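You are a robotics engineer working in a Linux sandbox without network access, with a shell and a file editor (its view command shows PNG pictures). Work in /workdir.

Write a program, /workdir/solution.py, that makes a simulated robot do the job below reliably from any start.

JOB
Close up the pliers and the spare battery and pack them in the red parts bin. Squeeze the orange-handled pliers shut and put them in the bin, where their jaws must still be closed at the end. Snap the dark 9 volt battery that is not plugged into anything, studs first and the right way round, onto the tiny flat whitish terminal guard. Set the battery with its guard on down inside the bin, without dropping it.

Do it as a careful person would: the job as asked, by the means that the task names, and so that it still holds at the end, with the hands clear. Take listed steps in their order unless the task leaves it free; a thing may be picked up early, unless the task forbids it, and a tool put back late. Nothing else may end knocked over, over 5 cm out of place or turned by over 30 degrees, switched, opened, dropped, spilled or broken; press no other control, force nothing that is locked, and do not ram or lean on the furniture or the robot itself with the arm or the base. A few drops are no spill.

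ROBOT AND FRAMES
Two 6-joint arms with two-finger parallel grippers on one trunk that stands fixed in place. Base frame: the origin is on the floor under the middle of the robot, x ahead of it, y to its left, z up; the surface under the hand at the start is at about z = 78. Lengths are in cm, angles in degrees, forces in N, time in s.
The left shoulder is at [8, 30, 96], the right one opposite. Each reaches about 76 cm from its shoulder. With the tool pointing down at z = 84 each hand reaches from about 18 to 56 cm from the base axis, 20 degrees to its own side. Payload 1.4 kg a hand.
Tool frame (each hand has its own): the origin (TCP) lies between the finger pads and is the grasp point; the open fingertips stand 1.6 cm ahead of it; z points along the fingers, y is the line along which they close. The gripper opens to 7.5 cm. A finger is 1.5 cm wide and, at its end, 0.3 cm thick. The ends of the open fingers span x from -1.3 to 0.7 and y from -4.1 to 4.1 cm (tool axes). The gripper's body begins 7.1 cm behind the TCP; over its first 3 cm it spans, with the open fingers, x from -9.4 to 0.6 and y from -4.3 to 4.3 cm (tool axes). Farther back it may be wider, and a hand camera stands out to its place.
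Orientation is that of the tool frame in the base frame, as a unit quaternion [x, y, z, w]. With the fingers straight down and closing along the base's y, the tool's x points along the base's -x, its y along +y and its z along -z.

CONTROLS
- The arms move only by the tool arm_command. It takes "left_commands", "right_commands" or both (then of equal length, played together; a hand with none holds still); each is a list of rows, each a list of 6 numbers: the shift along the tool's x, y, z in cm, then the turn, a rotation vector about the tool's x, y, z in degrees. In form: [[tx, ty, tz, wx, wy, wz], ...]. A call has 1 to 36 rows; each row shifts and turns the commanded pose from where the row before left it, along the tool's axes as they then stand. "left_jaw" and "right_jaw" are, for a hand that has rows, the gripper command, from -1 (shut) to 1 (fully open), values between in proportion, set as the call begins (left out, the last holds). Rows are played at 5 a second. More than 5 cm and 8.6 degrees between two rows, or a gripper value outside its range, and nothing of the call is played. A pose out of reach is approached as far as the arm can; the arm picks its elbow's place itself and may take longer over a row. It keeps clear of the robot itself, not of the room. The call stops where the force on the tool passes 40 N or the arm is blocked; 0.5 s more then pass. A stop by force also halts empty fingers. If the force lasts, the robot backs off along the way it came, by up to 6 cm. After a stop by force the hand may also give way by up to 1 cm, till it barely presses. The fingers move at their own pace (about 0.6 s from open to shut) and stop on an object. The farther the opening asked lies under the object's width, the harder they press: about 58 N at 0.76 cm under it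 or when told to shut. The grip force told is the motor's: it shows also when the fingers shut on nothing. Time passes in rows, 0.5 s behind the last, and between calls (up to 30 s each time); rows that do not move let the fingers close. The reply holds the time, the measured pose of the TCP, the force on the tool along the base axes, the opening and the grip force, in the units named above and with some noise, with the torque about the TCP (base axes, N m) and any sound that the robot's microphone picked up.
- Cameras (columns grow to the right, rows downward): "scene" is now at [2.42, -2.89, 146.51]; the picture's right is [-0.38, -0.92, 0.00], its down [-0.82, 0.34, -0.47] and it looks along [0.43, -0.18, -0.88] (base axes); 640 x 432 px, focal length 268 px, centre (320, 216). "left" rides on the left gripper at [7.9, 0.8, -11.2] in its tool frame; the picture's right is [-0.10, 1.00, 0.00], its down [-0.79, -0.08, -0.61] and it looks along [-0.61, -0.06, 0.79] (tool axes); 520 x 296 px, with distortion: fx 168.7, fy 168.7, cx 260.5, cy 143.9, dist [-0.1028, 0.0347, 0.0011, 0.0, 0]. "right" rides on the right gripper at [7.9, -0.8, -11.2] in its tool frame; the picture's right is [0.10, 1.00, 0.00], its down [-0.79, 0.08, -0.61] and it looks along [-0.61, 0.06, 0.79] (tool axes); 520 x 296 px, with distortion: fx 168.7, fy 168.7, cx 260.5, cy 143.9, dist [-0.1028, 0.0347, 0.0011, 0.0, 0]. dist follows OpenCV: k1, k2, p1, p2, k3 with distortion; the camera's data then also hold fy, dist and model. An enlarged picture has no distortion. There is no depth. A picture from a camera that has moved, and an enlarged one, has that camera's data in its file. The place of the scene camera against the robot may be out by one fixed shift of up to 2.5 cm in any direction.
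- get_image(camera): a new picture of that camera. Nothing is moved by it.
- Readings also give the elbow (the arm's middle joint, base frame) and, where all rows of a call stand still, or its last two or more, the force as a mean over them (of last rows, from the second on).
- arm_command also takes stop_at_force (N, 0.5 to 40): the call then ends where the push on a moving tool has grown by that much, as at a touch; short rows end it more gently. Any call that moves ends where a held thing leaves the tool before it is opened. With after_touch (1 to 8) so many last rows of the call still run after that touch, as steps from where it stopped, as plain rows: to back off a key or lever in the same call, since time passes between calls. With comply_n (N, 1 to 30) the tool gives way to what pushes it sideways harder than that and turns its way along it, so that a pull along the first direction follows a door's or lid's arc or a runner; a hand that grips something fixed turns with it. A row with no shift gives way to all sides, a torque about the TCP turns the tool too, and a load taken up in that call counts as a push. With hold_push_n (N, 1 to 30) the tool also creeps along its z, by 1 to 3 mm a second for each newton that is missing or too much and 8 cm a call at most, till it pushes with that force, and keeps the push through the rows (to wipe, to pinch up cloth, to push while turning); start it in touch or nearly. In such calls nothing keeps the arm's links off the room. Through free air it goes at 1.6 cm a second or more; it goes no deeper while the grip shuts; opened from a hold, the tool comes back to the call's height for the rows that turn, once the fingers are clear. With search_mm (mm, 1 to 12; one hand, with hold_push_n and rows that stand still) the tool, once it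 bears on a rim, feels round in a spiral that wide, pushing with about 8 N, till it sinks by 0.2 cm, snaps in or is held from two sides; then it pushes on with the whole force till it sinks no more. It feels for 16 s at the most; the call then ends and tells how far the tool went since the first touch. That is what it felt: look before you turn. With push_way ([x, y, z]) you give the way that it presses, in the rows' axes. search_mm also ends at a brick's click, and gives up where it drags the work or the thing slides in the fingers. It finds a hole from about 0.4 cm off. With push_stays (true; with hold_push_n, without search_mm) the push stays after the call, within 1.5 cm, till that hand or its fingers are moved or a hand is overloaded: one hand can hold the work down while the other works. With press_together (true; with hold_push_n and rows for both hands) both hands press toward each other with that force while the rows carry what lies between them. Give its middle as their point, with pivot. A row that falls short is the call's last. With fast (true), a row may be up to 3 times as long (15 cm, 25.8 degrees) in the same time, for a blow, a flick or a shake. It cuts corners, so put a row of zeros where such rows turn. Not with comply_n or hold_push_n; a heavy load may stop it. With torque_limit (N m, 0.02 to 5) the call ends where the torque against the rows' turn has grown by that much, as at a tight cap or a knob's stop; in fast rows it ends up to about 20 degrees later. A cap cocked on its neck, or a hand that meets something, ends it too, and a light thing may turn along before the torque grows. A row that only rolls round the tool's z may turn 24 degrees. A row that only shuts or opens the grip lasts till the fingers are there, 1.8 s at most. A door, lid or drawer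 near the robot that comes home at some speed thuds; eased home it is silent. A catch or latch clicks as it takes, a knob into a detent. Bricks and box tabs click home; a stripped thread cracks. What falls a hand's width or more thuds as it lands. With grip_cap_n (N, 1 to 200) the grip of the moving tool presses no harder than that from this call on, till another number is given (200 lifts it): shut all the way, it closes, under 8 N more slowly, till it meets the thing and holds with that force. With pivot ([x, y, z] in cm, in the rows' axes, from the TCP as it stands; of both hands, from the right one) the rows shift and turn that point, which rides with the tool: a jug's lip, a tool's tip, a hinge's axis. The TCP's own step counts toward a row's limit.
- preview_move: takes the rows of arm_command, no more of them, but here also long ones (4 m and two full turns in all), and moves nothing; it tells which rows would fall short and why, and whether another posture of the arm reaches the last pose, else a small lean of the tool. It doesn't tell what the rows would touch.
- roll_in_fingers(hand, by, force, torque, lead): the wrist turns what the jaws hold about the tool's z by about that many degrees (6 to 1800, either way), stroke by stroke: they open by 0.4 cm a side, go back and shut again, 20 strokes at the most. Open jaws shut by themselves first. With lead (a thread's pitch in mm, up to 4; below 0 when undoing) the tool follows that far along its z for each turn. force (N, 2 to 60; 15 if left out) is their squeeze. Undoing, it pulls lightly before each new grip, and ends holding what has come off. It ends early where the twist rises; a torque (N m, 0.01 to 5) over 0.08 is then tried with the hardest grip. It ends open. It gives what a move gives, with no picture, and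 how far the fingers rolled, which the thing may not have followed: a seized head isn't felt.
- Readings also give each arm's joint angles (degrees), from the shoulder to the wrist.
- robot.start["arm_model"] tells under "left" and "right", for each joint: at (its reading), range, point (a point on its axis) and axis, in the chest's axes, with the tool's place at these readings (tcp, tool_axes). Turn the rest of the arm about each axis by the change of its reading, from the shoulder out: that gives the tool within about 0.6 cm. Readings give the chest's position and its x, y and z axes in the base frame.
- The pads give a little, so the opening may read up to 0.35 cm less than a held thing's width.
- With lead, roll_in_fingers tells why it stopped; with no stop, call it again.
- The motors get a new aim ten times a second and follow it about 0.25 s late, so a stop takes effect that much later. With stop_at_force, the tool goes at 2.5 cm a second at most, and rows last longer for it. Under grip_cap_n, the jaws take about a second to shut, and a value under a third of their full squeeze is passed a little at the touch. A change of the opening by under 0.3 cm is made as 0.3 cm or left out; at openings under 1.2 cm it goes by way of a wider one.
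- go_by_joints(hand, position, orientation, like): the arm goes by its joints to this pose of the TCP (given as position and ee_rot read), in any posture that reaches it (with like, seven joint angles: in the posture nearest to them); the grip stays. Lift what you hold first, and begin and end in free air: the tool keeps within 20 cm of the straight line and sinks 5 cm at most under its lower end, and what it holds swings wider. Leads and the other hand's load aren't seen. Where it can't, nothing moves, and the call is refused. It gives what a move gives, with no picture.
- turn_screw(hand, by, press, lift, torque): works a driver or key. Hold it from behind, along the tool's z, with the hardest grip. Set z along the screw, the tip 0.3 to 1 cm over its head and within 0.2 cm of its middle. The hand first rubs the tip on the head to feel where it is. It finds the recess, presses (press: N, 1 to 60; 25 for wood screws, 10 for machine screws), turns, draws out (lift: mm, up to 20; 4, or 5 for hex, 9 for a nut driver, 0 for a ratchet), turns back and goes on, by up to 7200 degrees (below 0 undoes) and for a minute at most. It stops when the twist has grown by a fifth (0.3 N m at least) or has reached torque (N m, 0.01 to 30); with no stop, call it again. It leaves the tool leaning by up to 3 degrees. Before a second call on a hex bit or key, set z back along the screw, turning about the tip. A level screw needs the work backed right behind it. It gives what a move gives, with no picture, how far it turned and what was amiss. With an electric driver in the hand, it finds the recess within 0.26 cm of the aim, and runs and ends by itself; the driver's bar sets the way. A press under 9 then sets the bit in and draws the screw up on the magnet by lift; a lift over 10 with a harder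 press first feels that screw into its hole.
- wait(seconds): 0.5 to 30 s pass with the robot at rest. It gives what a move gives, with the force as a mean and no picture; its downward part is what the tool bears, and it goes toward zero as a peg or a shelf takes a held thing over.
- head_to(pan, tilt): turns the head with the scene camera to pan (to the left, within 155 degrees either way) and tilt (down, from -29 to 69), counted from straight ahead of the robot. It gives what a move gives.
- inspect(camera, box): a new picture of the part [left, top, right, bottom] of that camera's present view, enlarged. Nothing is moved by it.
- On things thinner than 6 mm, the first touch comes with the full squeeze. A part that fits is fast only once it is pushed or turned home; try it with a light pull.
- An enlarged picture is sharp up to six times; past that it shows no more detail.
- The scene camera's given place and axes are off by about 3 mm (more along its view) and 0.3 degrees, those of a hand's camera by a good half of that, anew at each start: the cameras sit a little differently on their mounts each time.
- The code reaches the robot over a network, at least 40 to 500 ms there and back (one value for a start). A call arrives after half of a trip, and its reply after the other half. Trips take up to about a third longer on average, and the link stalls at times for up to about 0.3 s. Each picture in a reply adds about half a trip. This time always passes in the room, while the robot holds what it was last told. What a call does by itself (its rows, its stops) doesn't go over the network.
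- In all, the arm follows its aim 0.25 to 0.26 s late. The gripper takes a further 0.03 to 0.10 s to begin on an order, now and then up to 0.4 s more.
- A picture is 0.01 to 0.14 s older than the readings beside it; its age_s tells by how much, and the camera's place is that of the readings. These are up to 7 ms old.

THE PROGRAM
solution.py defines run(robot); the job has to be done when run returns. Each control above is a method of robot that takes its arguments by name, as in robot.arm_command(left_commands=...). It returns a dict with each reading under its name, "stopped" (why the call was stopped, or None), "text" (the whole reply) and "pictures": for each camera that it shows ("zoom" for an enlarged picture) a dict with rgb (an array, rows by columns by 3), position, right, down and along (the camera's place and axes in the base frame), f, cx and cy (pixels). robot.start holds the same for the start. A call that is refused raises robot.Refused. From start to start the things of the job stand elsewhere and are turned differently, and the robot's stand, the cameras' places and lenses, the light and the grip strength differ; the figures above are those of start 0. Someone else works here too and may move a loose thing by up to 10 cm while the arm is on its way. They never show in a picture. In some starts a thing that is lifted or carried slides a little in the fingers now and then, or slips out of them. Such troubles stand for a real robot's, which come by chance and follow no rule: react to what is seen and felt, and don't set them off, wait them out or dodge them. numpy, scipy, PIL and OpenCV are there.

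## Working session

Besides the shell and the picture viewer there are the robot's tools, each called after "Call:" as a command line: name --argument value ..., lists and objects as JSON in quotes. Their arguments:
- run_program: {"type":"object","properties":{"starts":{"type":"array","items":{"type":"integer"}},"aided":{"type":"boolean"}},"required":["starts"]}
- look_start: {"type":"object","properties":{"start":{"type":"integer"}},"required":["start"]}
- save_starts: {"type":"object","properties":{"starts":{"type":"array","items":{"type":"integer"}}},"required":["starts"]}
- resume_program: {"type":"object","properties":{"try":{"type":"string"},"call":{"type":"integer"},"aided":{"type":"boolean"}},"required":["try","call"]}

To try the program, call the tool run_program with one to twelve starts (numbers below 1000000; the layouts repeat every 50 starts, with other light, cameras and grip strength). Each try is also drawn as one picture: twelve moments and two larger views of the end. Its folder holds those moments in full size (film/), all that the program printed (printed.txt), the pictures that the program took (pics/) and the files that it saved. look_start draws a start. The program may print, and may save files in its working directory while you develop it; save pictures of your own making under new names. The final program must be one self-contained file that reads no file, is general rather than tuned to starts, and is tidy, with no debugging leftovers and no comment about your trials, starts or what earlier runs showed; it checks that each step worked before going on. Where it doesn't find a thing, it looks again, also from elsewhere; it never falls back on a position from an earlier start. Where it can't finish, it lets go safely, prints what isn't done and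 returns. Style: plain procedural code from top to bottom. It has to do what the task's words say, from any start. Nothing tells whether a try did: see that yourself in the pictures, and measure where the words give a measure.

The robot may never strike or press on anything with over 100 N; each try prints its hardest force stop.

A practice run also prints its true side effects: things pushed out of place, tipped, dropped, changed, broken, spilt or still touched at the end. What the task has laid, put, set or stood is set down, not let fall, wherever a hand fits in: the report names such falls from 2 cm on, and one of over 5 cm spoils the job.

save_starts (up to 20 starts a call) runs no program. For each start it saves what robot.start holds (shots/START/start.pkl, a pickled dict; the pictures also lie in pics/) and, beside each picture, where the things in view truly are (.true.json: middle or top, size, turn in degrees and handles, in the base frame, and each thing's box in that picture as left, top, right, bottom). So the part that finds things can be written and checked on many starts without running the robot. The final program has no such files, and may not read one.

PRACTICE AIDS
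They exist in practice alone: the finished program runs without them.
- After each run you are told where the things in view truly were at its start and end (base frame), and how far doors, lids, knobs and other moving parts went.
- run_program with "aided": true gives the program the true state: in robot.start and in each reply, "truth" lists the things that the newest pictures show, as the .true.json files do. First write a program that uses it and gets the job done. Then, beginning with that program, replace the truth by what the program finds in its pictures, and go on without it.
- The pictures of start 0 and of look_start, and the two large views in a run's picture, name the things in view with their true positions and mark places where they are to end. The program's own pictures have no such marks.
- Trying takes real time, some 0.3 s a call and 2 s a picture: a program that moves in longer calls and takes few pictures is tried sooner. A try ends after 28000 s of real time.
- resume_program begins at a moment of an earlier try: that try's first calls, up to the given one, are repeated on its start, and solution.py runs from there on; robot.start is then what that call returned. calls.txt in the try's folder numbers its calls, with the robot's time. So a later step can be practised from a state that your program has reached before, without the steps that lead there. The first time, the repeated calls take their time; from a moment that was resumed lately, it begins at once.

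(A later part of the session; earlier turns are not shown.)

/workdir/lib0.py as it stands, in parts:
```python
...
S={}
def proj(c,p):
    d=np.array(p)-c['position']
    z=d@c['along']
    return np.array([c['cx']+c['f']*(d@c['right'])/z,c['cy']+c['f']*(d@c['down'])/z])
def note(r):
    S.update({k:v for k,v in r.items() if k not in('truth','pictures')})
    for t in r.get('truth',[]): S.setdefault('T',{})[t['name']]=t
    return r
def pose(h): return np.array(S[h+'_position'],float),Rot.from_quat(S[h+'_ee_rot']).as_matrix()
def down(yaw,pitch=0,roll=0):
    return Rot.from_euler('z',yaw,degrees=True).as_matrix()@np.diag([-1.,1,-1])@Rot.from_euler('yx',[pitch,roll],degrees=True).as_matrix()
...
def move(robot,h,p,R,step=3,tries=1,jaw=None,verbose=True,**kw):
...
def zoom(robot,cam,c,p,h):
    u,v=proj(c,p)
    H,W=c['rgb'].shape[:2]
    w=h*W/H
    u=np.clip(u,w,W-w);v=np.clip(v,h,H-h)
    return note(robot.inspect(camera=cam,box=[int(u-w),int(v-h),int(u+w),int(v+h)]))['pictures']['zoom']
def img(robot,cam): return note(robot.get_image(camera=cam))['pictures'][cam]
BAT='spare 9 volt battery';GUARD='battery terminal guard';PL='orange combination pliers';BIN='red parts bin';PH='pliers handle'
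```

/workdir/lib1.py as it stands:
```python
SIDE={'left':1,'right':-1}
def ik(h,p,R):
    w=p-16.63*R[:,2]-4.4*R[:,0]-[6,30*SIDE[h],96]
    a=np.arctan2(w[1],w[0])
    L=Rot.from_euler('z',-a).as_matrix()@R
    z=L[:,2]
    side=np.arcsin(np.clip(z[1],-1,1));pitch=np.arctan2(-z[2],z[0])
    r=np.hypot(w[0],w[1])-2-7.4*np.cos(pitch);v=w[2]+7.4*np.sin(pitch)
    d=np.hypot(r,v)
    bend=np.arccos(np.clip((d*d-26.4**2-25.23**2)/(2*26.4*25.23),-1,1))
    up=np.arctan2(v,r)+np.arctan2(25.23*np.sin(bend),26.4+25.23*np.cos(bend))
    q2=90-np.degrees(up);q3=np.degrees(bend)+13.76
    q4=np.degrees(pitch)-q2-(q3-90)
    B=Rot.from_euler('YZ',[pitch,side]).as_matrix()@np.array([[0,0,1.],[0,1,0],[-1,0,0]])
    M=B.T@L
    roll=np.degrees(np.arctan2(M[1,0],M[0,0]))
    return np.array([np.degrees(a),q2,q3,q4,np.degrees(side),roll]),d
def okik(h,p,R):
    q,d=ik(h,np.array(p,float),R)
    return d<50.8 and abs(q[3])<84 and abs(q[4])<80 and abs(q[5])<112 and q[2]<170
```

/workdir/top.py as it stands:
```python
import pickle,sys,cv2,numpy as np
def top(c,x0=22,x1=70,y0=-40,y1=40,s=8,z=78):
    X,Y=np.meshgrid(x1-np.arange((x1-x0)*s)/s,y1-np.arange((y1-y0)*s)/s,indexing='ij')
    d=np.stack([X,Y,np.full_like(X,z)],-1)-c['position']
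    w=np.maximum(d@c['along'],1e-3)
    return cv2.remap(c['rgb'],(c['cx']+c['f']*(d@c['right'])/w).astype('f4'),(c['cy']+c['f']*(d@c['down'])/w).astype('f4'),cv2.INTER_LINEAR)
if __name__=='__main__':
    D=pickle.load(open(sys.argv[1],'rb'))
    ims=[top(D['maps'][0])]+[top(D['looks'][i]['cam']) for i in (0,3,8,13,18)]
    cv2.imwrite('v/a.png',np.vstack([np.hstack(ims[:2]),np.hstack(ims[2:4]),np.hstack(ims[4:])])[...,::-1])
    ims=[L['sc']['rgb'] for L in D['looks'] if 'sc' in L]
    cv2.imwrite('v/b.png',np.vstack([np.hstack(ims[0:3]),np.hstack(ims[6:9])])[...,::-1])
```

View /workdir/v/a.png

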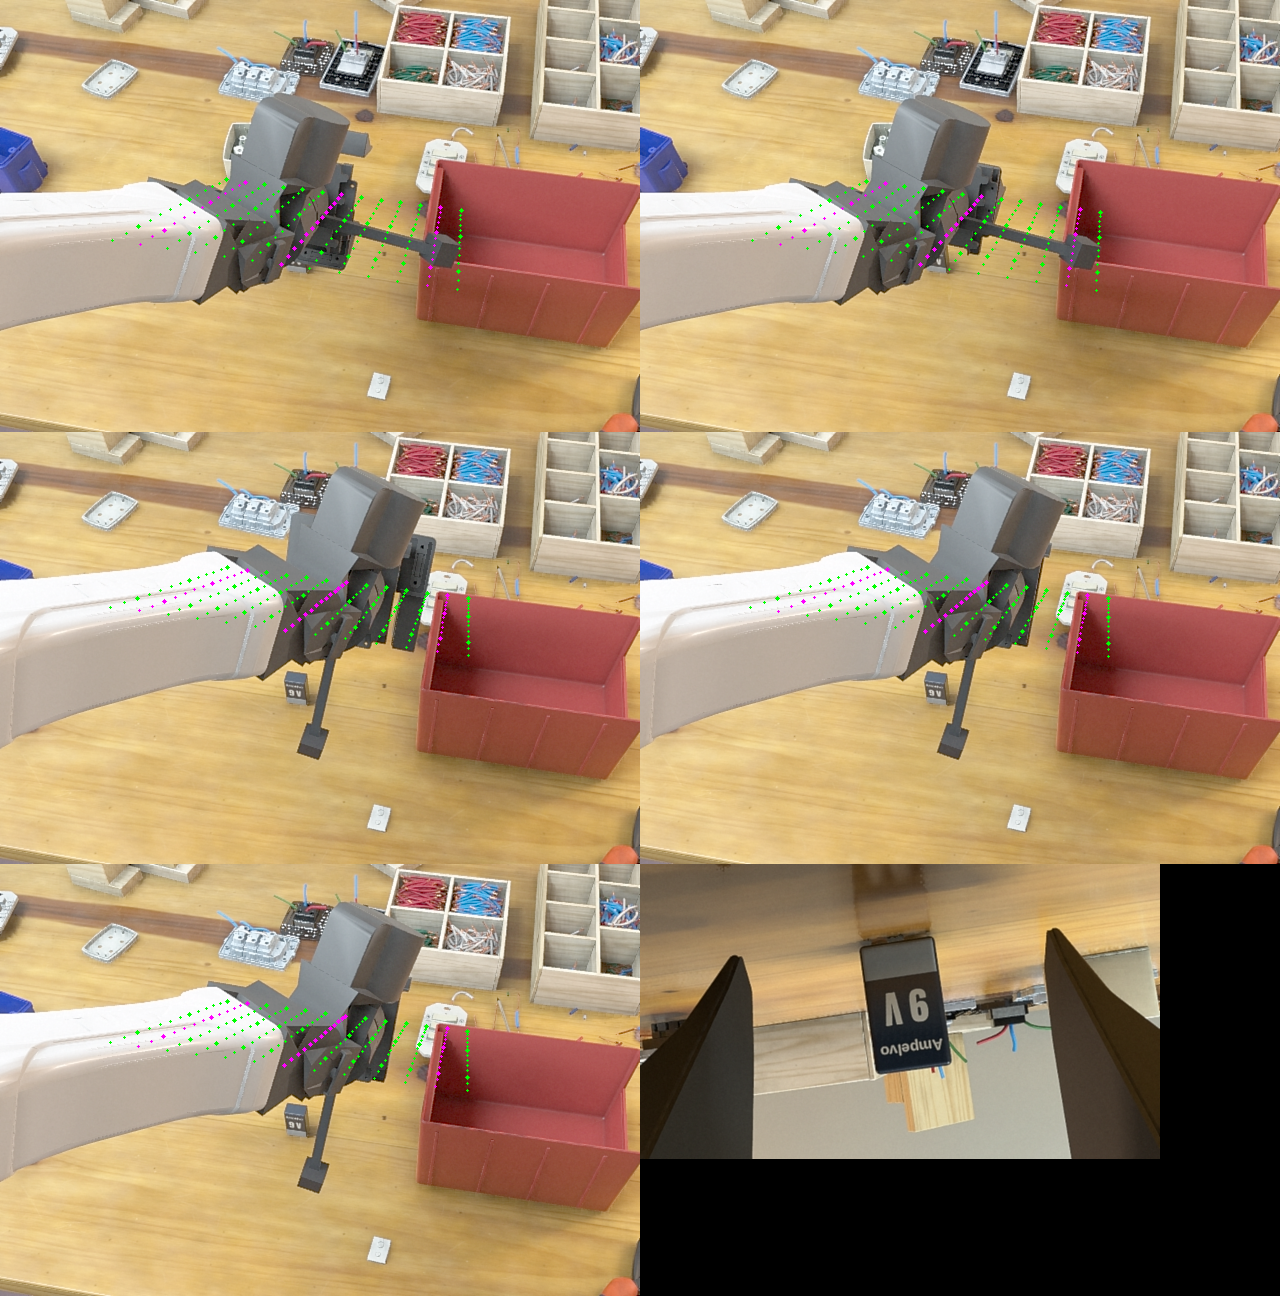

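```bash
cd /workdir; cat > e4.py <<'E'
def run(robot):
    note(robot.start)
    T=S['T'];D={}
    note(robot.head_to(pan=10,tilt=57))
    sc=img(robot,'scene')
    b=np.array(T[BAT]['centre'])
    move(robot,'right',[34,-22,97],down(45,-20),tries=1)
    Rr=down(90,-62)
    print(ik('right',np.array([33,-6,101]),Rr))
    move(robot,'right',[33,-6,101],Rr,tries=2)
    c=img(robot,'right')
    def grab(n,p,h=60):
        D[n]=(zoom(robot,'right',c,p,h),dict(S))
    for n,R,j in (('side',down(0),1),('side2',down(0),-1),('front',down(90),1),('front2',down(90),-0.3),('front3',down(90),-1)):
        p=np.array([37,24,86.]) if n[:4]=='side' else np.array([33,24,86.])
        move(robot,'left',p,R,tries=2,jaw=j,verbose=False)
        grab(n,p-R[:,2]*10,55)
    R=down(0,-20)
    move(robot,'left',b+[0,0,7],R,tries=2,jaw=0.6)
    move(robot,'left',b+[0,0,1.3],R,tries=2)
    note(robot.arm_command(left_commands=[[0]*6]*3,left_jaw=-1))
    cl=img(robot,'left');D['held']=(zoom(robot,'left',cl,b,30),dict(S))
    print(S['left_finger_gap'],S['left_gripper_force'],S['T'][BAT])
    move(robot,'left',b+[0,0,7],R,tries=1)
    for k,(yaw,pit) in enumerate(((0,-20),(90,-20),(-90,-20),(-90,-60))):
        if k==2: move(robot,'left',[33,14,105],down(0,-20))
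        p=np.array([33,10,104 if k<3 else 100])
        move(robot,'left',p,down(yaw,pit),tries=1)
        print(S['left_finger_gap'],S['left_gripper_force'])
        grab('bat%d'%k,p+pose('left')[1][:,2]*2,30)
    pickle.dump(D,open('data.pkl','wb'))
E
cat lib0.py lib1.py e4.py > solution.py; python3 -c "
from solution import *
Rr=down(90,-62);p=np.array([33,-6,101]);print(ik('right',p,Rr),p+Rr@[7.9,0,-11.2],Rr@[-.61,0,.79])
for y,pi in ((0,-20),(90,-20),(-90,-20),(-90,-60)):print(ik('left',np.array([33,10,104.]),down(y,pi)))"
```

```text
(array([ 22.86,  -4.41, 116.49,  31.76,  54.45, -48.08]), np.float64(32.24690992871172)) [ 33.   -19.6   99.28] [0.   0.98 0.17]
(array([-38.17,   8.4 ,  81.3 ,  74.33,  12.2 , -36.45]), np.float64(42.9233307626226))
(array([ -38.6 ,   22.89,   62.32,  107.58,   15.5 , -130.35]), np.float64(47.06494241467173))
(array([-34.34,  10.5 ,  78.51,  79.39, -16.4 ,  53.98]), np.float64(43.609981079580905))
(array([-16.11,  -5.06, 107.69,  51.7 , -56.31,  59.99]), np.float64(35.24636284435281))
```

```bash
cd /workdir; python3 - <<'E'
s=open('e4.py').read()
s=s.replace("((0,-20),(90,-20),(-90,-20),(-90,-60))","((0,-20),(-45,-20),(-90,-20),(-90,-60))").replace("        if k==2: move(robot,'left',[33,14,105],down(0,-20))\n","").replace("104 if k<3 else 100","102 if k<3 else 100").replace("[33,10,","[33,8,")
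open('e4.py','w').write(s)
E
cat lib0.py lib1.py e4.py > solution.py
```

```text
(no output)
```

Call:
run_program --starts '[9]' --aided true

```text
start 9: the program ran to its end; ended at 42 s after 37 calls; force stops 0; side effects: battery guard/cap is still touched; picture: runs/008_start9/film.png
truly, at the start (base frame, cm): pliers handle middle [32.4, -23.4, 78.9], turned to 30.0 degrees (shut 0.0, open 30.0); orange combination pliers middle [35.7, -19.0, 78.9], turned -30.0 degrees; battery terminal guard middle [38.2, 7.2, 78.3], turned -5.0 degrees; spare 9 volt battery middle [53.0, 20.0, 80.3], turned -90.0 degrees; short red wire middle [59.5, -26.6, 78.2], turned -116.0 degrees; red parts bin middle [55.0, -7.0, 84.2], turned 0.0 degrees; cream surface socket middle [69.9, 30.8, 80.0], turned -84.0 degrees; light blue cable middle [72.6, -35.9, 78.8]; white cable middle [75.4, -40.0, 79.2]; clear-handled screwdriver middle [73.4, -5.5, 78.8], turned 17.0 degrees; tall blue housing middle [61.5, 63.5, 81.2], turned -104.0 degrees; white triple switch middle [71.9, 4.1, 79.2], turned -93.0 degrees; dark blue cable middle [80.2, -41.0, 78.3]
truly, at the end (base frame, cm): pliers handle middle [32.4, -23.4, 78.9], turned to 30.0 degrees (shut 0.0, open 30.0); orange combination pliers middle [35.7, -19.0, 78.9], turned -30.0 degrees; battery terminal guard middle [38.2, 7.2, 78.3], turned -5.0 degrees; spare 9 volt battery middle [33.4, 6.7, 98.4], turned 179.0 degrees; red parts bin middle [55.0, -7.0, 84.2], turned 0.0 degrees; white switch third rocker middle [70.0, 4.2, 80.4], turned to 7.0 degrees (shut -7.0, open 7.0); clear-handled screwdriver middle [73.4, -5.5, 78.8], turned 17.0 degrees; white triple switch middle [71.9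, 4.1, 79.2], turned -93.0 degrees
truly, parts that move: pliers handle turns from 0 (shut) to 30 (open) degrees: 30 at the start, 30 to 30 on the way, 30 at the end; white switch third rocker turns from -7 (shut) to 7 (open) degrees: 7 at the start, 7 to 7 on the way, 7 at the end
right to [ 34. -22.  97.] err [ 0.15 -0.07 -0.13] [-0.06  0.17 -0.35] F [0.1, -0.4, -0.1] None t 3.9
(array([ 22.86,  -4.41, 116.49,  31.76,  54.45, -48.08]), np.float64(32.24690992871172))
right to [ 33.  -6. 101.] err [-0.05 -0.13  0.45] [ 0.16 -0.38 -0.32] F [0.6, -1.0, 2.5] None t 6.4
right to [ 33.  -6. 101.] err [-0.02  0.04  0.04] [-0.2  -0.26  0.12] F [-0.7, -1.4, 2.3] None t 7.3
left to [53.  20.  87.3] err [0.16 0.35 0.76] [ 0.13 -0.98  0.6 ] F [-8.1, 2.0, -1.7] None t 25.4
left to [53.  20.  87.3] err [0.06 0.01 0.08] [ 0.02 -0.15 -0.11] F [-8.6, 2.7, -0.1] None t 26.3
left to [53.  20.  81.6] err [ 0.19 -0.15  0.26] [-0.09 -0.15 -0.13] F [-2.8, 1.0, 1.4] None t 27.4
left to [53.  20.  81.6] err [ 0.06 -0.02 -0.13] [ 0.   -0.04  0.  ] F [2.0, -1.1, 2.0] None t 28.3
2.55 58.9 {'name': 'spare 9 volt battery', 'centre': [53.0, 20.0, 80.4], 'size': [2.6, 1.7, 4.6], 'yaw': -92.0, 'tilt': 2, 'foot_top_z': [78.0, 82.7]}
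left to [53.  20.  87.3] err [-0.5   0.11 -1.68] [ 0.36  1.58 -0.05] F [-1.1, 1.2, -4.1] None t 31.5
left to [ 33.   8. 102.] err [-0.09 -0.06  0.28] [ 0.02  0.3  -0.11] F [2.4, -0.5, -1.7] None t 34.2
2.55 58.7
left to [ 33.   8. 102.] err [ 0.09 -0.04  0.36] [ 0.03 -0.57  0.28] F [5.3, -4.6, 3.3] None t 36.6
2.55 59.3
left to [ 33.   8. 102.] err [-0.03  0.13  0.27] [-0.52 -0.67 -0.05] F [-5.5, 2.2, -3.6] None t 39.0
2.55 58.7
left to [ 33.   8. 100.] err [ 0.13 -0.12 -0.32] [ 0.85  0.86 -0.12] F [4.0, -0.9, 1.7] None t 41.2
2.55 59.0
```

```bash
cd /workdir; python3 -c "
import pickle,cv2,numpy as np
from scipy.spatial.transform import Rotation as Rot
from lib0 import proj
D=pickle.load(open('runs/008_start9/data.pkl','rb'))
ims=[]
for n in ('side','side2','front','front2','front3','held','bat0','bat1','bat2','bat3'):
    c,S=D[n];im=np.clip(255*(c['rgb']/255.)**0.7,0,255).astype('u1')[::-1,::-1].copy()
    ims.append(cv2.resize(im,(520,296)))
cv2.imwrite('v/a.png',np.vstack([np.hstack(ims[:3]),np.hstack(ims[3:6]),np.hstack(ims[7:])])[...,::-1])
"
```

```text
(no output)
```

View /workdir/v/a.png

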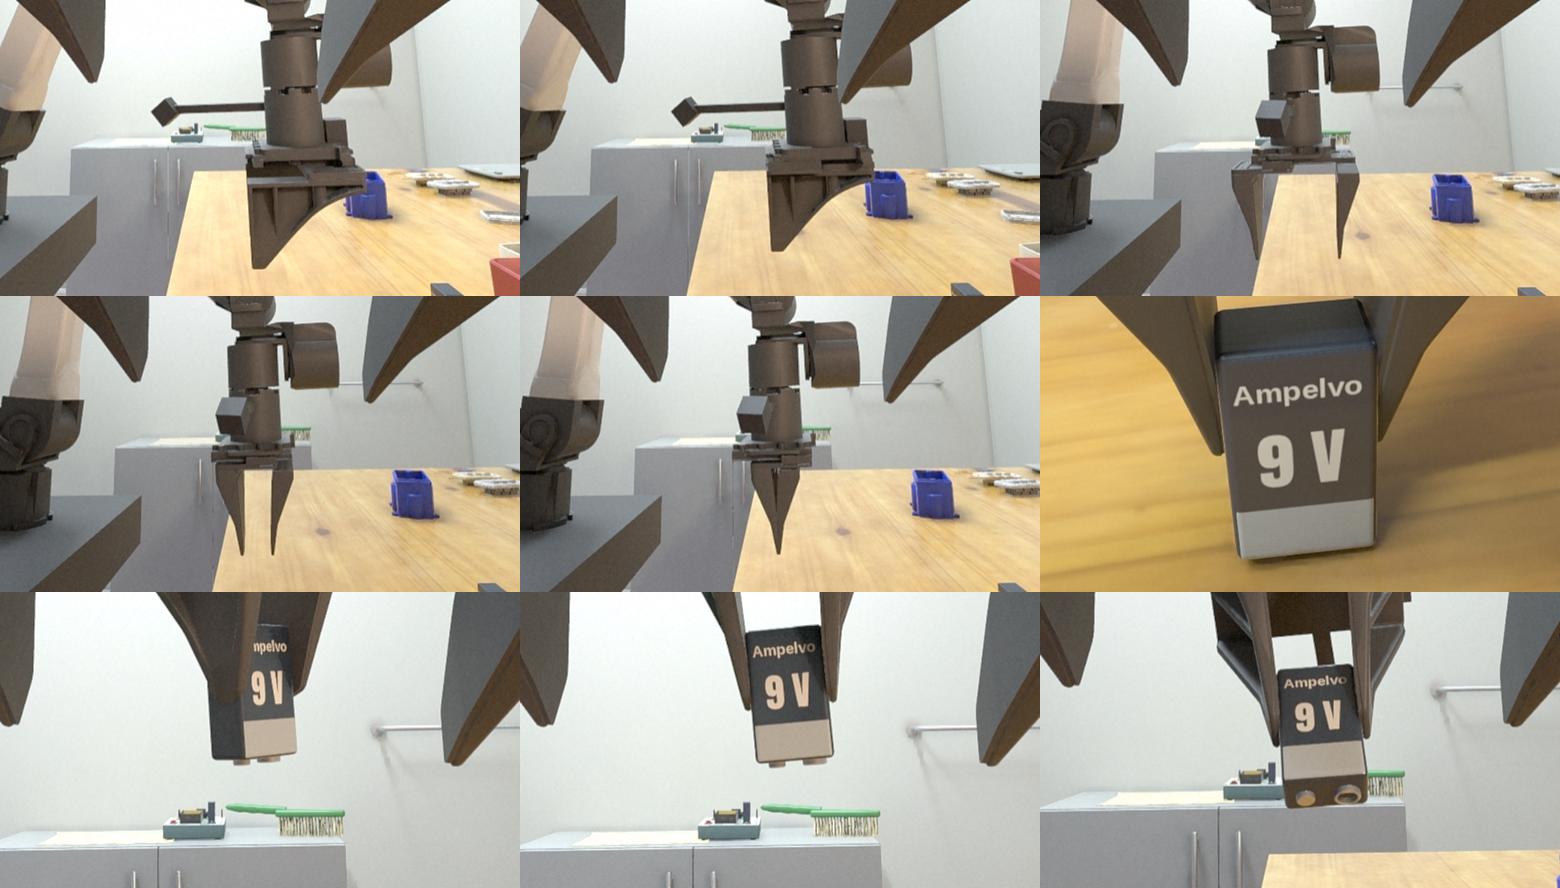

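```bash
cd /workdir; python3 -c "
import pickle,cv2,numpy as np
from scipy.spatial.transform import Rotation as Rot
D=pickle.load(open('runs/008_start9/data.pkl','rb'))
ims=[]
s=20
for n in ('side2','front','front2'):
    c,S=D[n]
    p=np.array(S['left_position']);R=Rot.from_quat(S['left_ee_rot']).as_matrix()
    A,Z=np.meshgrid(np.arange(-14*s,14*s)/s,np.arange(-24*s,4*s)/s)
    P=np.stack([A,0*A,Z],-1) if n[0]=='s' else np.stack([0*A,A,Z],-1)
    d=P@R.T+p-c['position'];w=d@c['along']
    im=cv2.remap(c['rgb'],(c['cx']+c['f']*(d@c['right'])/w).astype('f4'),(c['cy']+c['f']*(d@c['down'])/w).astype('f4'),cv2.INTER_CUBIC)
    im=np.clip(255*(im/255.)**0.6,0,255).astype('u1')
    for k in range(0,29,2):
        cv2.line(im,(k*s,0),(k*s,560),(0,255,0) if k!=14 else (255,0,0),1);cv2.line(im,(0,k*s),(560,k*s),(0,255,0) if k!=24 else (255,0,0),1)
    ims.append(im);print(S['left_finger_gap'])
cv2.imwrite('v/a.png',np.hstack(ims)[...,::-1])
ims=[]
for r in ('006_start8','006_start16'):
    D=pickle.load(open(f'runs/{r}/data.pkl','rb'));c=D['bin'];t=D['T']['red parts bin']
    im=cv2.resize(c['rgb'],None,fx=1.3,fy=1.3)
    R=Rot.from_euler('z',t['yaw'],degrees=True).as_matrix()
    for a in (-7.5,7.5):
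      for b in (-11.75,11.75):
        for z in (0,12.5):
            d=R@[a,b,z]+[t['centre'][0],t['centre'][1],78]-c['position'];w=d@c['along']
            cv2.circle(im,(int(1.3*(c['cx']+c['f']*(d@c['right'])/w)),int(1.3*(c['cy']+c['f']*(d@c['down'])/w))),2,(0,255,0),-1)
    ims.append(im)
cv2.imwrite('v/b.png',np.hstack(ims)[...,::-1])
"
```

```text
0.0
7.5
2.61
```

View /workdir/v/a.png

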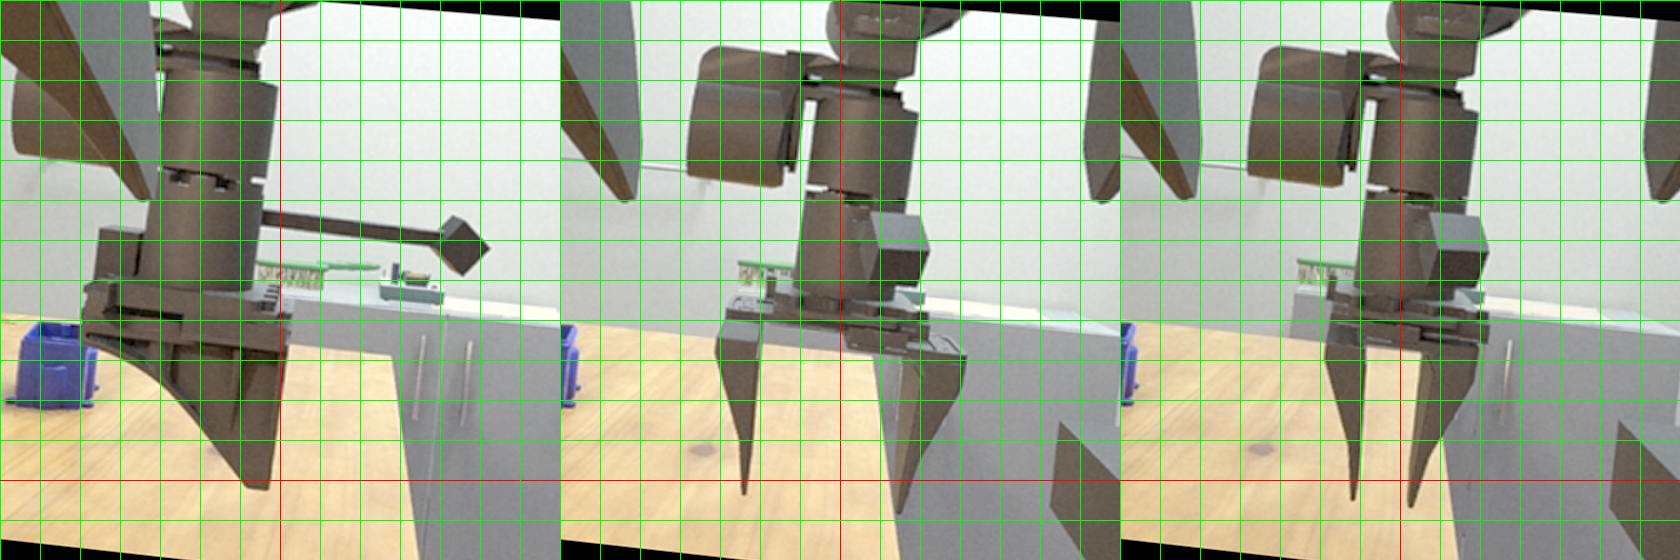

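View /workdir/v/b.png

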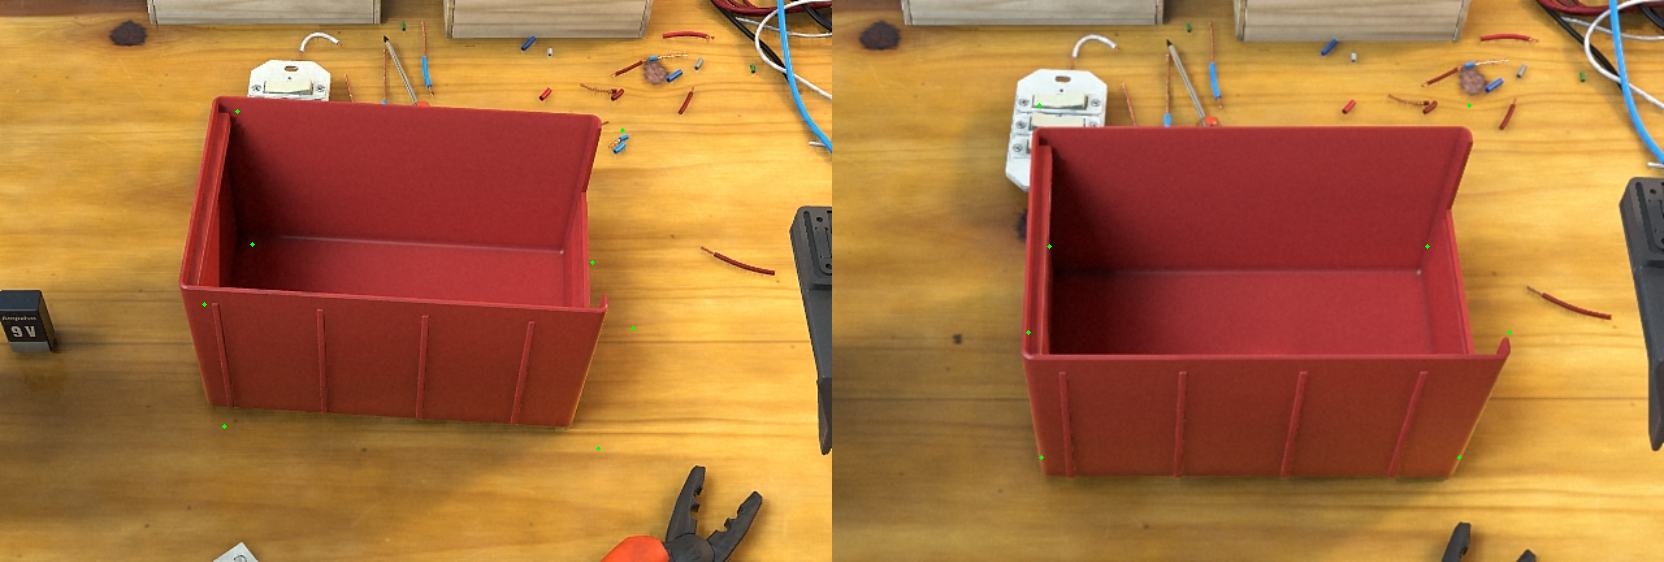

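```bash
cd /workdir; cat > fitbin0.py <<'E'
import pickle,numpy as np,cv2
from scipy.spatial.transform import Rotation as Rot
from scipy.optimize import least_squares
from lib0 import proj
Ds=[pickle.load(open(f'runs/{r}/data.pkl','rb')) for r in ('006_start8','006_start16')]
obs=[dict(bf=(214,96),ff=(601,115),bn=(178,287),fn=(606,313),gb=(211,405),gf=(571,428),ib=(240,236),iff=(563,250),lip=(585,192)),
 dict(bf=(1031-832,126),ff=(1473-832,127),bn=(1021-832,359),fn=(1509-832,359),gb=(1042-832,475),gf=(1450-832,475),ib=(1057-832,271),iff=(1420-832,272),lip=(1450-832,210))]
def res(v):
    gx,gyb,gyf,ix,iyb,iyf,ly,lz=v[6:]
    M=dict(bf=(7.4,11.75,12.5),ff=(7.4,-11.75,12.5),bn=(-7.4,11.75,12.5),fn=(-7.4,-11.75,12.5),gb=(-gx,gyb,0),gf=(-gx,gyf,0),ib=(ix,iyb,.4),iff=(ix,iyf,.4),lip=(7.0,ly,lz))
    r=[]
    for k,D in enumerate(Ds):
        t=D['T']['red parts bin'];R=Rot.from_euler('z',t['yaw'],degrees=True).as_matrix()
        for n,u in obs[k].items():
            r+=list(proj(D['bin'],R@M[n]+[t['centre'][0],t['centre'][1],78]+v[3*k:3*k+3])*1.3-u)
    return r
o=least_squares(res,[0]*6+[7,11,-11,6.5,10.5,-10.5,-11,6]);print(o.x.round(2),o.fun.round(1))
from top import top
ims=[]
for k,D in enumerate(Ds):
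    t=D['T']['orange combination pliers'];pv=np.array(D['T']['pliers handle']['pivot'])
    R=Rot.from_euler('z',t['yaw'],degrees=True).as_matrix()
    s=36
    X,Y=np.meshgrid(np.arange(-17*s,7*s)/s,-np.arange(-5*s,12*s)/s)
    c=D['maps'][2];d=np.stack([X,Y,0*X],-1)@R.T+pv+o.x[3*k:3*k+3]-c['position'];w=d@c['along']
    im=cv2.remap(c['rgb'],(c['cx']+c['f']*(d@c['right'])/w).astype('f4'),(c['cy']+c['f']*(d@c['down'])/w).astype('f4'),cv2.INTER_CUBIC)
    for a in range(25):
        for b in range(18): cv2.circle(im,(a*s,b*s),3 if (a==17 or b==5) else 1,(0,255,0),-1)
    ims.append(im);print(R.T@(t['centre']-pv),R.T@(D['T']['pliers handle']['centre']-pv))
cv2.imwrite('v/a.png',np.hstack(ims)[...,::-1])
E
python3 fitbin0.py
```

```text
[  0.55   1.44   0.76  -1.98   0.31   0.51   6.94  11.29 -11.34   6.86  10.94 -11.08 -11.79   6.15] [-0.6  0.7 -0.9  1.  -0.6 -0.1  2.  -2.3 -1.3  0.5 -1.3 -1.3  1.3 -1.2  0.4  2.1  0.9  1.1  0.6  1.6 -2.7  0.5 -0.8 -0.4  2.6 -0.4  1.1  0.3  1.2  0.2 -1.1
  0.2 -0.5 -0.8 -0.9 -1.1]
[-4.19  1.27  0.  ] [-4.74 -4.18  0.  ]
[-4.2   1.28  0.  ] [-4.82 -4.22  0.  ]
```

View /workdir/v/a.png

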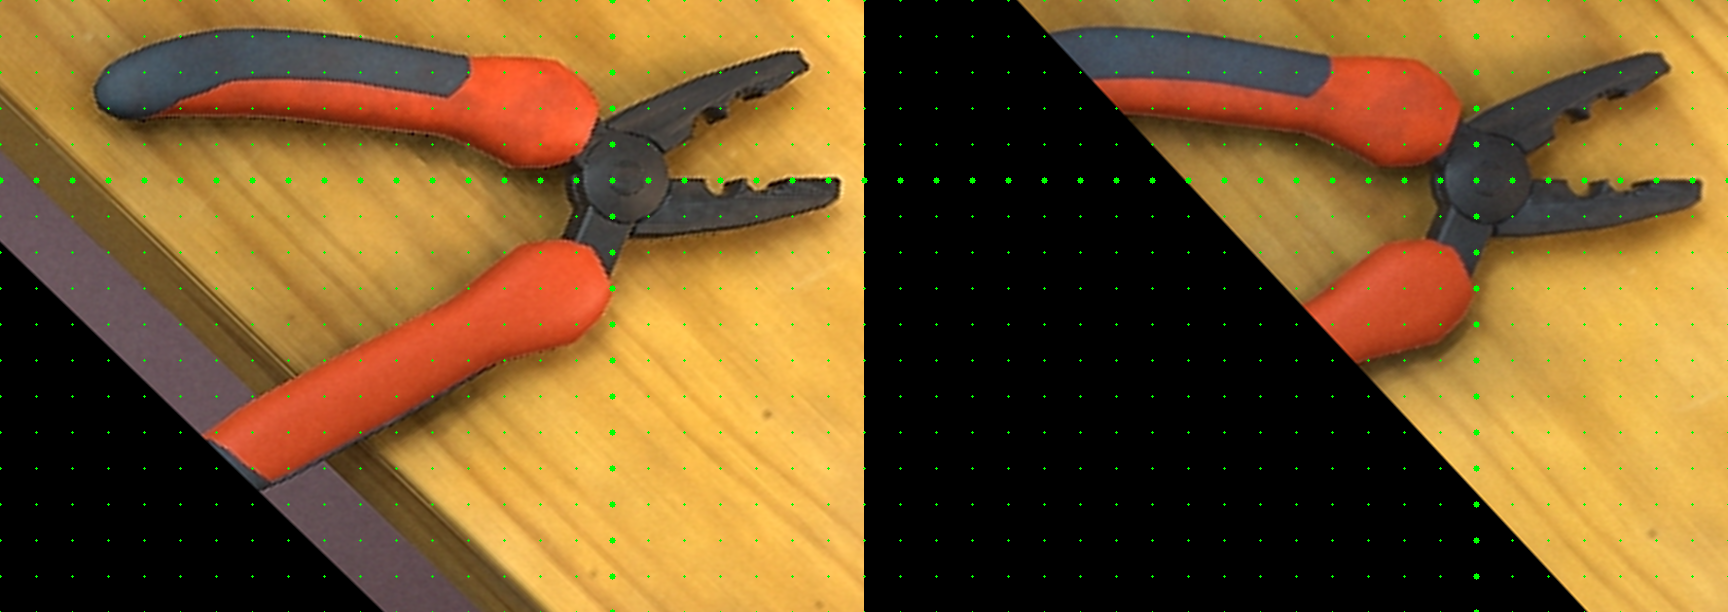

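```bash
cd /workdir; cat > e5.py <<'E'
LOG=open('log.txt','w')
def print(*a):
    import builtins;builtins.print(*a,file=LOG,flush=True)
def tr(n):
    t=S['T'][n];return {k:t[k] for k in ('centre','yaw','tilt','now','foot_top_z') if k in t}
def st(h): return f"{pose(h)[0]} gap {S[h+'_finger_gap']} gf {S[h+'_gripper_force']} F {S[h+'_contact_force']} M {S[h+'_moment']} t {S['clock']} {S['stopped']}"
def shift(robot,h,d,n=1,**kw):
    R=pose(h)[1]
    return note(robot.arm_command(**{h+'_commands':[[float(v) for v in R.T@np.array(d)/n]+[0,0,0]]*n},**kw))
def run(robot):
    note(robot.start)
    T=S['T'];D={}
    note(robot.head_to(pan=-10,tilt=57))
    sc=img(robot,'scene')
    def grab(n,h,p):
        c=img(robot,h);D[n]=(zoom(robot,h,c,p,70),dict(S))
        D[n+'s']=(zoom(robot,'scene',sc,p,50),dict(S))
    h='right'
    pv=np.array(T[PH]['pivot']);a=T[PL]['yaw']+15;u=np.array([np.cos(np.radians(a)),np.sin(np.radians(a)),0])
    p=pv+u*4.2
    move(robot,h,[p[0],p[1],86],down(a),tries=1)
    move(robot,h,[p[0],p[1],81.5],down(a),tries=2)
    grab('j0',h,pv)
    r=shift(robot,h,[0,0,-3],10,stop_at_force=6);print('touch',st(h));print(r['text'][:200])
    shift(robot,h,[0,0,0.2]);print(st(h))
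    shift(robot,h,[0,0,0],6,right_jaw=-1);print(st(h),tr(PH),tr(PL))
    grab('j1',h,pv)
    shift(robot,h,[0,0,5],4);print('lift',st(h),tr(PH),tr(PL))
    note(robot.wait(seconds=3));print('lift',st(h),tr(PH),tr(PL))
    grab('j2',h,pv)
    r=shift(robot,h,[0,0,-6],15,stop_at_force=6);print('touch',st(h),tr(PH),tr(PL))
    shift(robot,h,[0,0,0],4,right_jaw=1);print(st(h),tr(PH),tr(PL))
    shift(robot,h,[0,0,4],3);print(st(h),tr(PH),tr(PL))
    pv=np.array(T[PH]['pivot']);a=T[PL]['yaw'];u=np.array([np.cos(np.radians(a)),np.sin(np.radians(a)),0])
    p=pv-u*4.0
    move(robot,h,[p[0],p[1],82],down(a),tries=3)
    grab('h0',h,pv)
    r=shift(robot,h,[0,0,-3.5],10,stop_at_force=6);print('touch',st(h),tr(PH),tr(PL))
    shift(robot,h,[0,0,0],6,right_jaw=-1);print(st(h),tr(PH),tr(PL))
    shift(robot,h,[0,0,5],4);print('lift',st(h),tr(PH),tr(PL))
    note(robot.wait(seconds=3));print('lift',st(h),tr(PH),tr(PL))
    grab('h1',h,pv)
    r=shift(robot,h,[0,0,-6],15,stop_at_force=6);print('touch',st(h),tr(PH),tr(PL))
    shift(robot,h,[0,0,0],4,right_jaw=1);print(st(h),tr(PH),tr(PL))
    shift(robot,h,[0,0,6],3);print(st(h),tr(PH),tr(PL))
    pickle.dump(D,open('data.pkl','wb'))
E
cat lib0.py lib1.py e5.py > solution.py
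```

```text
(no output)
```

Call:
run_program --starts '[9]' --aided true

```text
start 9: the program ran to its end; ended at 47 s after 38 calls; force stops 0; side effects: none; picture: runs/009_start9/film.png
truly, at the start (base frame, cm): pliers handle middle [32.4, -23.4, 78.9], turned to 30.0 degrees (shut 0.0, open 30.0); orange combination pliers middle [35.7, -19.0, 78.9], turned -30.0 degrees; battery terminal guard middle [38.2, 7.2, 78.3], turned -5.0 degrees; spare 9 volt battery middle [53.0, 20.0, 80.3], turned -90.0 degrees; short red wire middle [59.5, -26.6, 78.2], turned -116.0 degrees; red parts bin middle [55.0, -7.0, 84.2], turned 0.0 degrees; cream surface socket middle [69.9, 30.8, 80.0], turned -84.0 degrees; light blue cable middle [72.6, -35.9, 78.8]; white cable middle [75.4, -40.0, 79.2]; clear-handled screwdriver middle [73.4, -5.5, 78.8], turned 17.0 degrees; tall blue housing middle [61.5, 63.5, 81.2], turned -104.0 degrees; white triple switch middle [71.9, 4.1, 79.2], turned -93.0 degrees; dark blue cable middle [80.2, -41.0, 78.3]
truly, at the end (base frame, cm): pliers handle middle [32.2, -21.3, 78.9], turned to 0.0 degrees (shut 0.0, open 30.0); orange combination pliers middle [34.9, -19.6, 78.9], turned -19.0 degrees; battery terminal guard middle [38.2, 7.2, 78.3], turned -5.0 degrees; spare 9 volt battery middle [53.0, 20.0, 80.3], turned -90.0 degrees; red parts bin middle [55.0, -7.0, 84.3], turned 0.0 degrees; short red wire middle [59.5, -26.6, 78.2], turned -116.0 degrees; cream surface socket middle [69.9, 30.8, 80.0], turned -84.0 degrees; clear-handled screwdriver middle [73.4, -5.5, 78.8], turned 17.0 degrees; tall blue housing middle [61.5, 63.5, 81.2], turned -104.0 degrees; white triple switch middle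 [71.9, 4.1, 79.2], turned -93.0 degrees; single-stripped blue lead middle [76.2, -3.0, 78.2], turned 179.0 degrees
truly, parts that move: pliers handle turns from 0 (shut) to 30 (open) degrees: 30 at the start, -0 to 30 on the way, 0 at the end
```

```bash
cd /workdir; cut -c1-330 runs/009_start9/log.txt; cat > show.py <<'E'
import pickle,cv2,numpy as np,sys
D=pickle.load(open(sys.argv[1]+'/data.pkl','rb'))
cols=int(sys.argv[2]);names=sys.argv[3:] or list(D)
ims=[]
for n in names:
    im=D[n][0]['rgb'].copy();im=cv2.resize(im,(480,int(480*im.shape[0]/im.shape[1])));o=np.zeros((324,480,3),'u1');o[:im.shape[0]]=im
    cv2.putText(o,n,(4,16),0,.6,(0,255,0),2);ims.append(o)
while len(ims)%cols:ims.append(ims[0]*0)
cv2.imwrite('v/a.png',np.vstack([np.hstack(ims[i:i+cols]) for i in range(0,len(ims),cols)])[...,::-1])
E
python3 show.py runs/009_start9 3 j0 j1 j2s h0 h1 h1s
```

```text
right to [ 42.76 -23.29  86.  ] err [-0.13 -0.22  0.41] [ 0.2  -0.26  0.3 ] F [-4.9, -1.8, 0.5] None t 2.8
right to [ 42.76 -23.29  81.5 ] err [0.43 0.08 0.13] [ 0.15 -0.6  -0.17] F [-0.6, -1.4, 1.5] None t 3.9
right to [ 42.76 -23.29  81.5 ] err [-0.2   0.06 -0.21] [-0.17  0.48 -0.06] F [-5.0, -1.3, 0.7] None t 4.8
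touch [ 42.64 -23.2   79.57] gap 7.5 gf 0.0 F [1.0, 0.7, 0.8] M [0.01, 0.07, 0.04] t 8.5 stopped in row 10 (right hand): the force on the tool changed by as much as was asked; the commanded pose now lies on the row's line, as far along as the tool got
clock: 8.5
left_position: [39.7, 29.99, 88.58]
left_ee_rot: [0.003, 1.0, 0.004, 0.001]
left_contact_force: [-0.4, -0.5, 0.8]
left_moment: [0.01, 0.0, 0.03]
left_finger_gap: 7.5
left_gripper_force: 0.1
[ 42.63 -23.19  79.59] gap 7.5 gf 0.2 F [0.6, 0.2, -0.2] M [-0.02, 0.02, 0.01] t 9.4 None
[ 42.75 -23.2   79.56] gap 2.13 gf 58.7 F [0.1, 0.4, -0.2] M [-0.01, 0.04, -0.02] t 11.7 None {'centre': [32.0, -21.5, 78.9], 'now': -0.0} {'centre': [34.6, -19.7, 78.9], 'yaw': -16.0, 'tilt': 0, 'foot_top_z': [78.0, 79.8]}
lift [ 42.42 -23.28  83.5 ] gap 2.1 gf 58.6 F [0.5, 0.2, -5.8] M [-0.01, -0.15, 0.02] t 14.1 None {'centre': [31.8, -21.4, 80.4], 'now': -0.0} {'centre': [34.4, -19.6, 80.8], 'yaw': -17.0, 'tilt': 13, 'foot_top_z': [77.6, 84.0]}
lift [ 42.41 -23.29  83.52] gap 2.1 gf 59.1 F [0.2, -0.7, -3.6] M [0.01, -0.15, -0.03] t 17.8 None {'centre': [31.8, -21.4, 80.4], 'now': -0.0} {'centre': [34.4, -19.6, 80.8], 'yaw': -17.0, 'tilt': 13, 'foot_top_z': [77.6, 84.1]}
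touch [ 42.95 -23.24  79.55] gap 2.07 gf 59.2 F [1.1, 0.2, 0.6] M [-0.09, 0.06, 0.03] t 22.6 stopped in row 15 (right hand): the force on the tool changed by as much as was asked; the commanded pose now lies on the row's line, as far along as the tool got {'centre': [32.0, -21.3, 78.9], 'now': -0.0} {'centre': [34.7, -19.5, 78.9
[ 42.9  -23.3   79.58] gap 7.5 gf 0.1 F [1.0, 0.2, 1.0] M [0.0, 0.04, 0.03] t 24.5 None {'centre': [32.0, -21.3, 78.9], 'now': 0.0} {'centre': [34.7, -19.5, 78.9], 'yaw': -18.0, 'tilt': 0, 'foot_top_z': [78.0, 79.8]}
[ 42.61 -23.34  82.85] gap 7.5 gf 0.0 F [-0.9, -1.0, -3.8] M [-0.06, -0.06, 0.05] t 25.8 None {'centre': [32.0, -21.3, 78.9], 'now': 0.0} {'centre': [34.7, -19.5, 78.9], 'yaw': -18.0, 'tilt': 0, 'foot_top_z': [78.0, 79.8]}
right to [ 34.5  -20.76  82.  ] err [0.26 0.08 0.37] [0.24 0.08 0.05] F [2.7, -0.4, -0.2] None t 27.1
right to [ 34.5  -20.76  82.  ] err [-0.04 -0.01 -0.02] [0.15 0.21 0.05] F [3.0, 0.6, -1.2] None t 28.0
right to [ 34.5  -20.76  82.  ] err [-0.02  0.02  0.03] [ 0.19 -0.26 -0.3 ] F [4.1, 0.2, -0.6] None t 28.9
touch [ 34.82 -20.59  79.56] gap 7.5 gf 0.0 F [3.1, 1.0, 1.6] M [-0.07, 0.07, 0.03] t 32.6 stopped in row 10 (right hand): the force on the tool changed by as much as was asked; the commanded pose now lies on the row's line, as far along as the tool got {'centre': [32.0, -21.3, 78.9], 'now': 0.0} {'centre': [34.7, -19.5, 78.9], 
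[ 34.76 -20.56  79.55] gap 6.51 gf 59.1 F [-0.1, 0.3, -0.4] M [0.16, -0.02, -0.03] t 34.8 None {'centre': [31.9, -21.4, 78.9], 'now': -0.0} {'centre': [34.6, -19.7, 78.9], 'yaw': -19.0, 'tilt': 0, 'foot_top_z': [78.0, 79.8]}
lift [ 34.41 -20.78  83.49] gap 6.51 gf 58.9 F [-4.1, -1.8, -4.5] M [0.05, -0.08, -0.03] t 36.3 None {'centre': [31.6, -21.5, 82.8], 'now': -0.0} {'centre': [34.3, -19.8, 82.7], 'yaw': -19.0, 'tilt': 1, 'foot_top_z': [81.6, 83.8]}
lift [ 34.43 -20.75  83.51] gap 6.51 gf 59.1 F [0.0, 0.6, -4.6] M [0.06, -0.06, 0.01] t 40.0 None {'centre': [31.6, -21.5, 82.8], 'now': -0.0} {'centre': [34.3, -19.8, 82.8], 'yaw': -19.0, 'tilt': 1, 'foot_top_z': [81.7, 83.8]}
touch [ 35.08 -20.55  79.62] gap 6.51 gf 59.0 F [-0.2, -0.6, -0.5] M [0.03, 0.11, -0.02] t 44.4 stopped in row 14 (right hand): the force on the tool changed by as much as was asked; the commanded pose now lies on the row's line, as far along as the tool got {'centre': [32.2, -21.3, 78.9], 'now': -0.0} {'centre': [34.9, -19.6, 7
[ 35.09 -20.55  79.62] gap 7.5 gf 0.1 F [1.0, 0.0, -0.2] M [-0.01, 0.0, 0.03] t 46.1 None {'centre': [32.2, -21.3, 78.9], 'now': 0.0} {'centre': [34.9, -19.6, 78.9], 'yaw': -19.0, 'tilt': 0, 'foot_top_z': [78.0, 79.8]}
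[ 34.79 -20.64  85.1 ] gap 7.5 gf 0.0 F [0.2, 0.5, -1.6] M [0.03, -0.09, 0.01] t 47.4 None {'centre': [32.2, -21.3, 78.9], 'now': 0.0} {'centre': [34.9, -19.6, 78.9], 'yaw': -19.0, 'tilt': 0, 'foot_top_z': [78.0, 79.8]}
```

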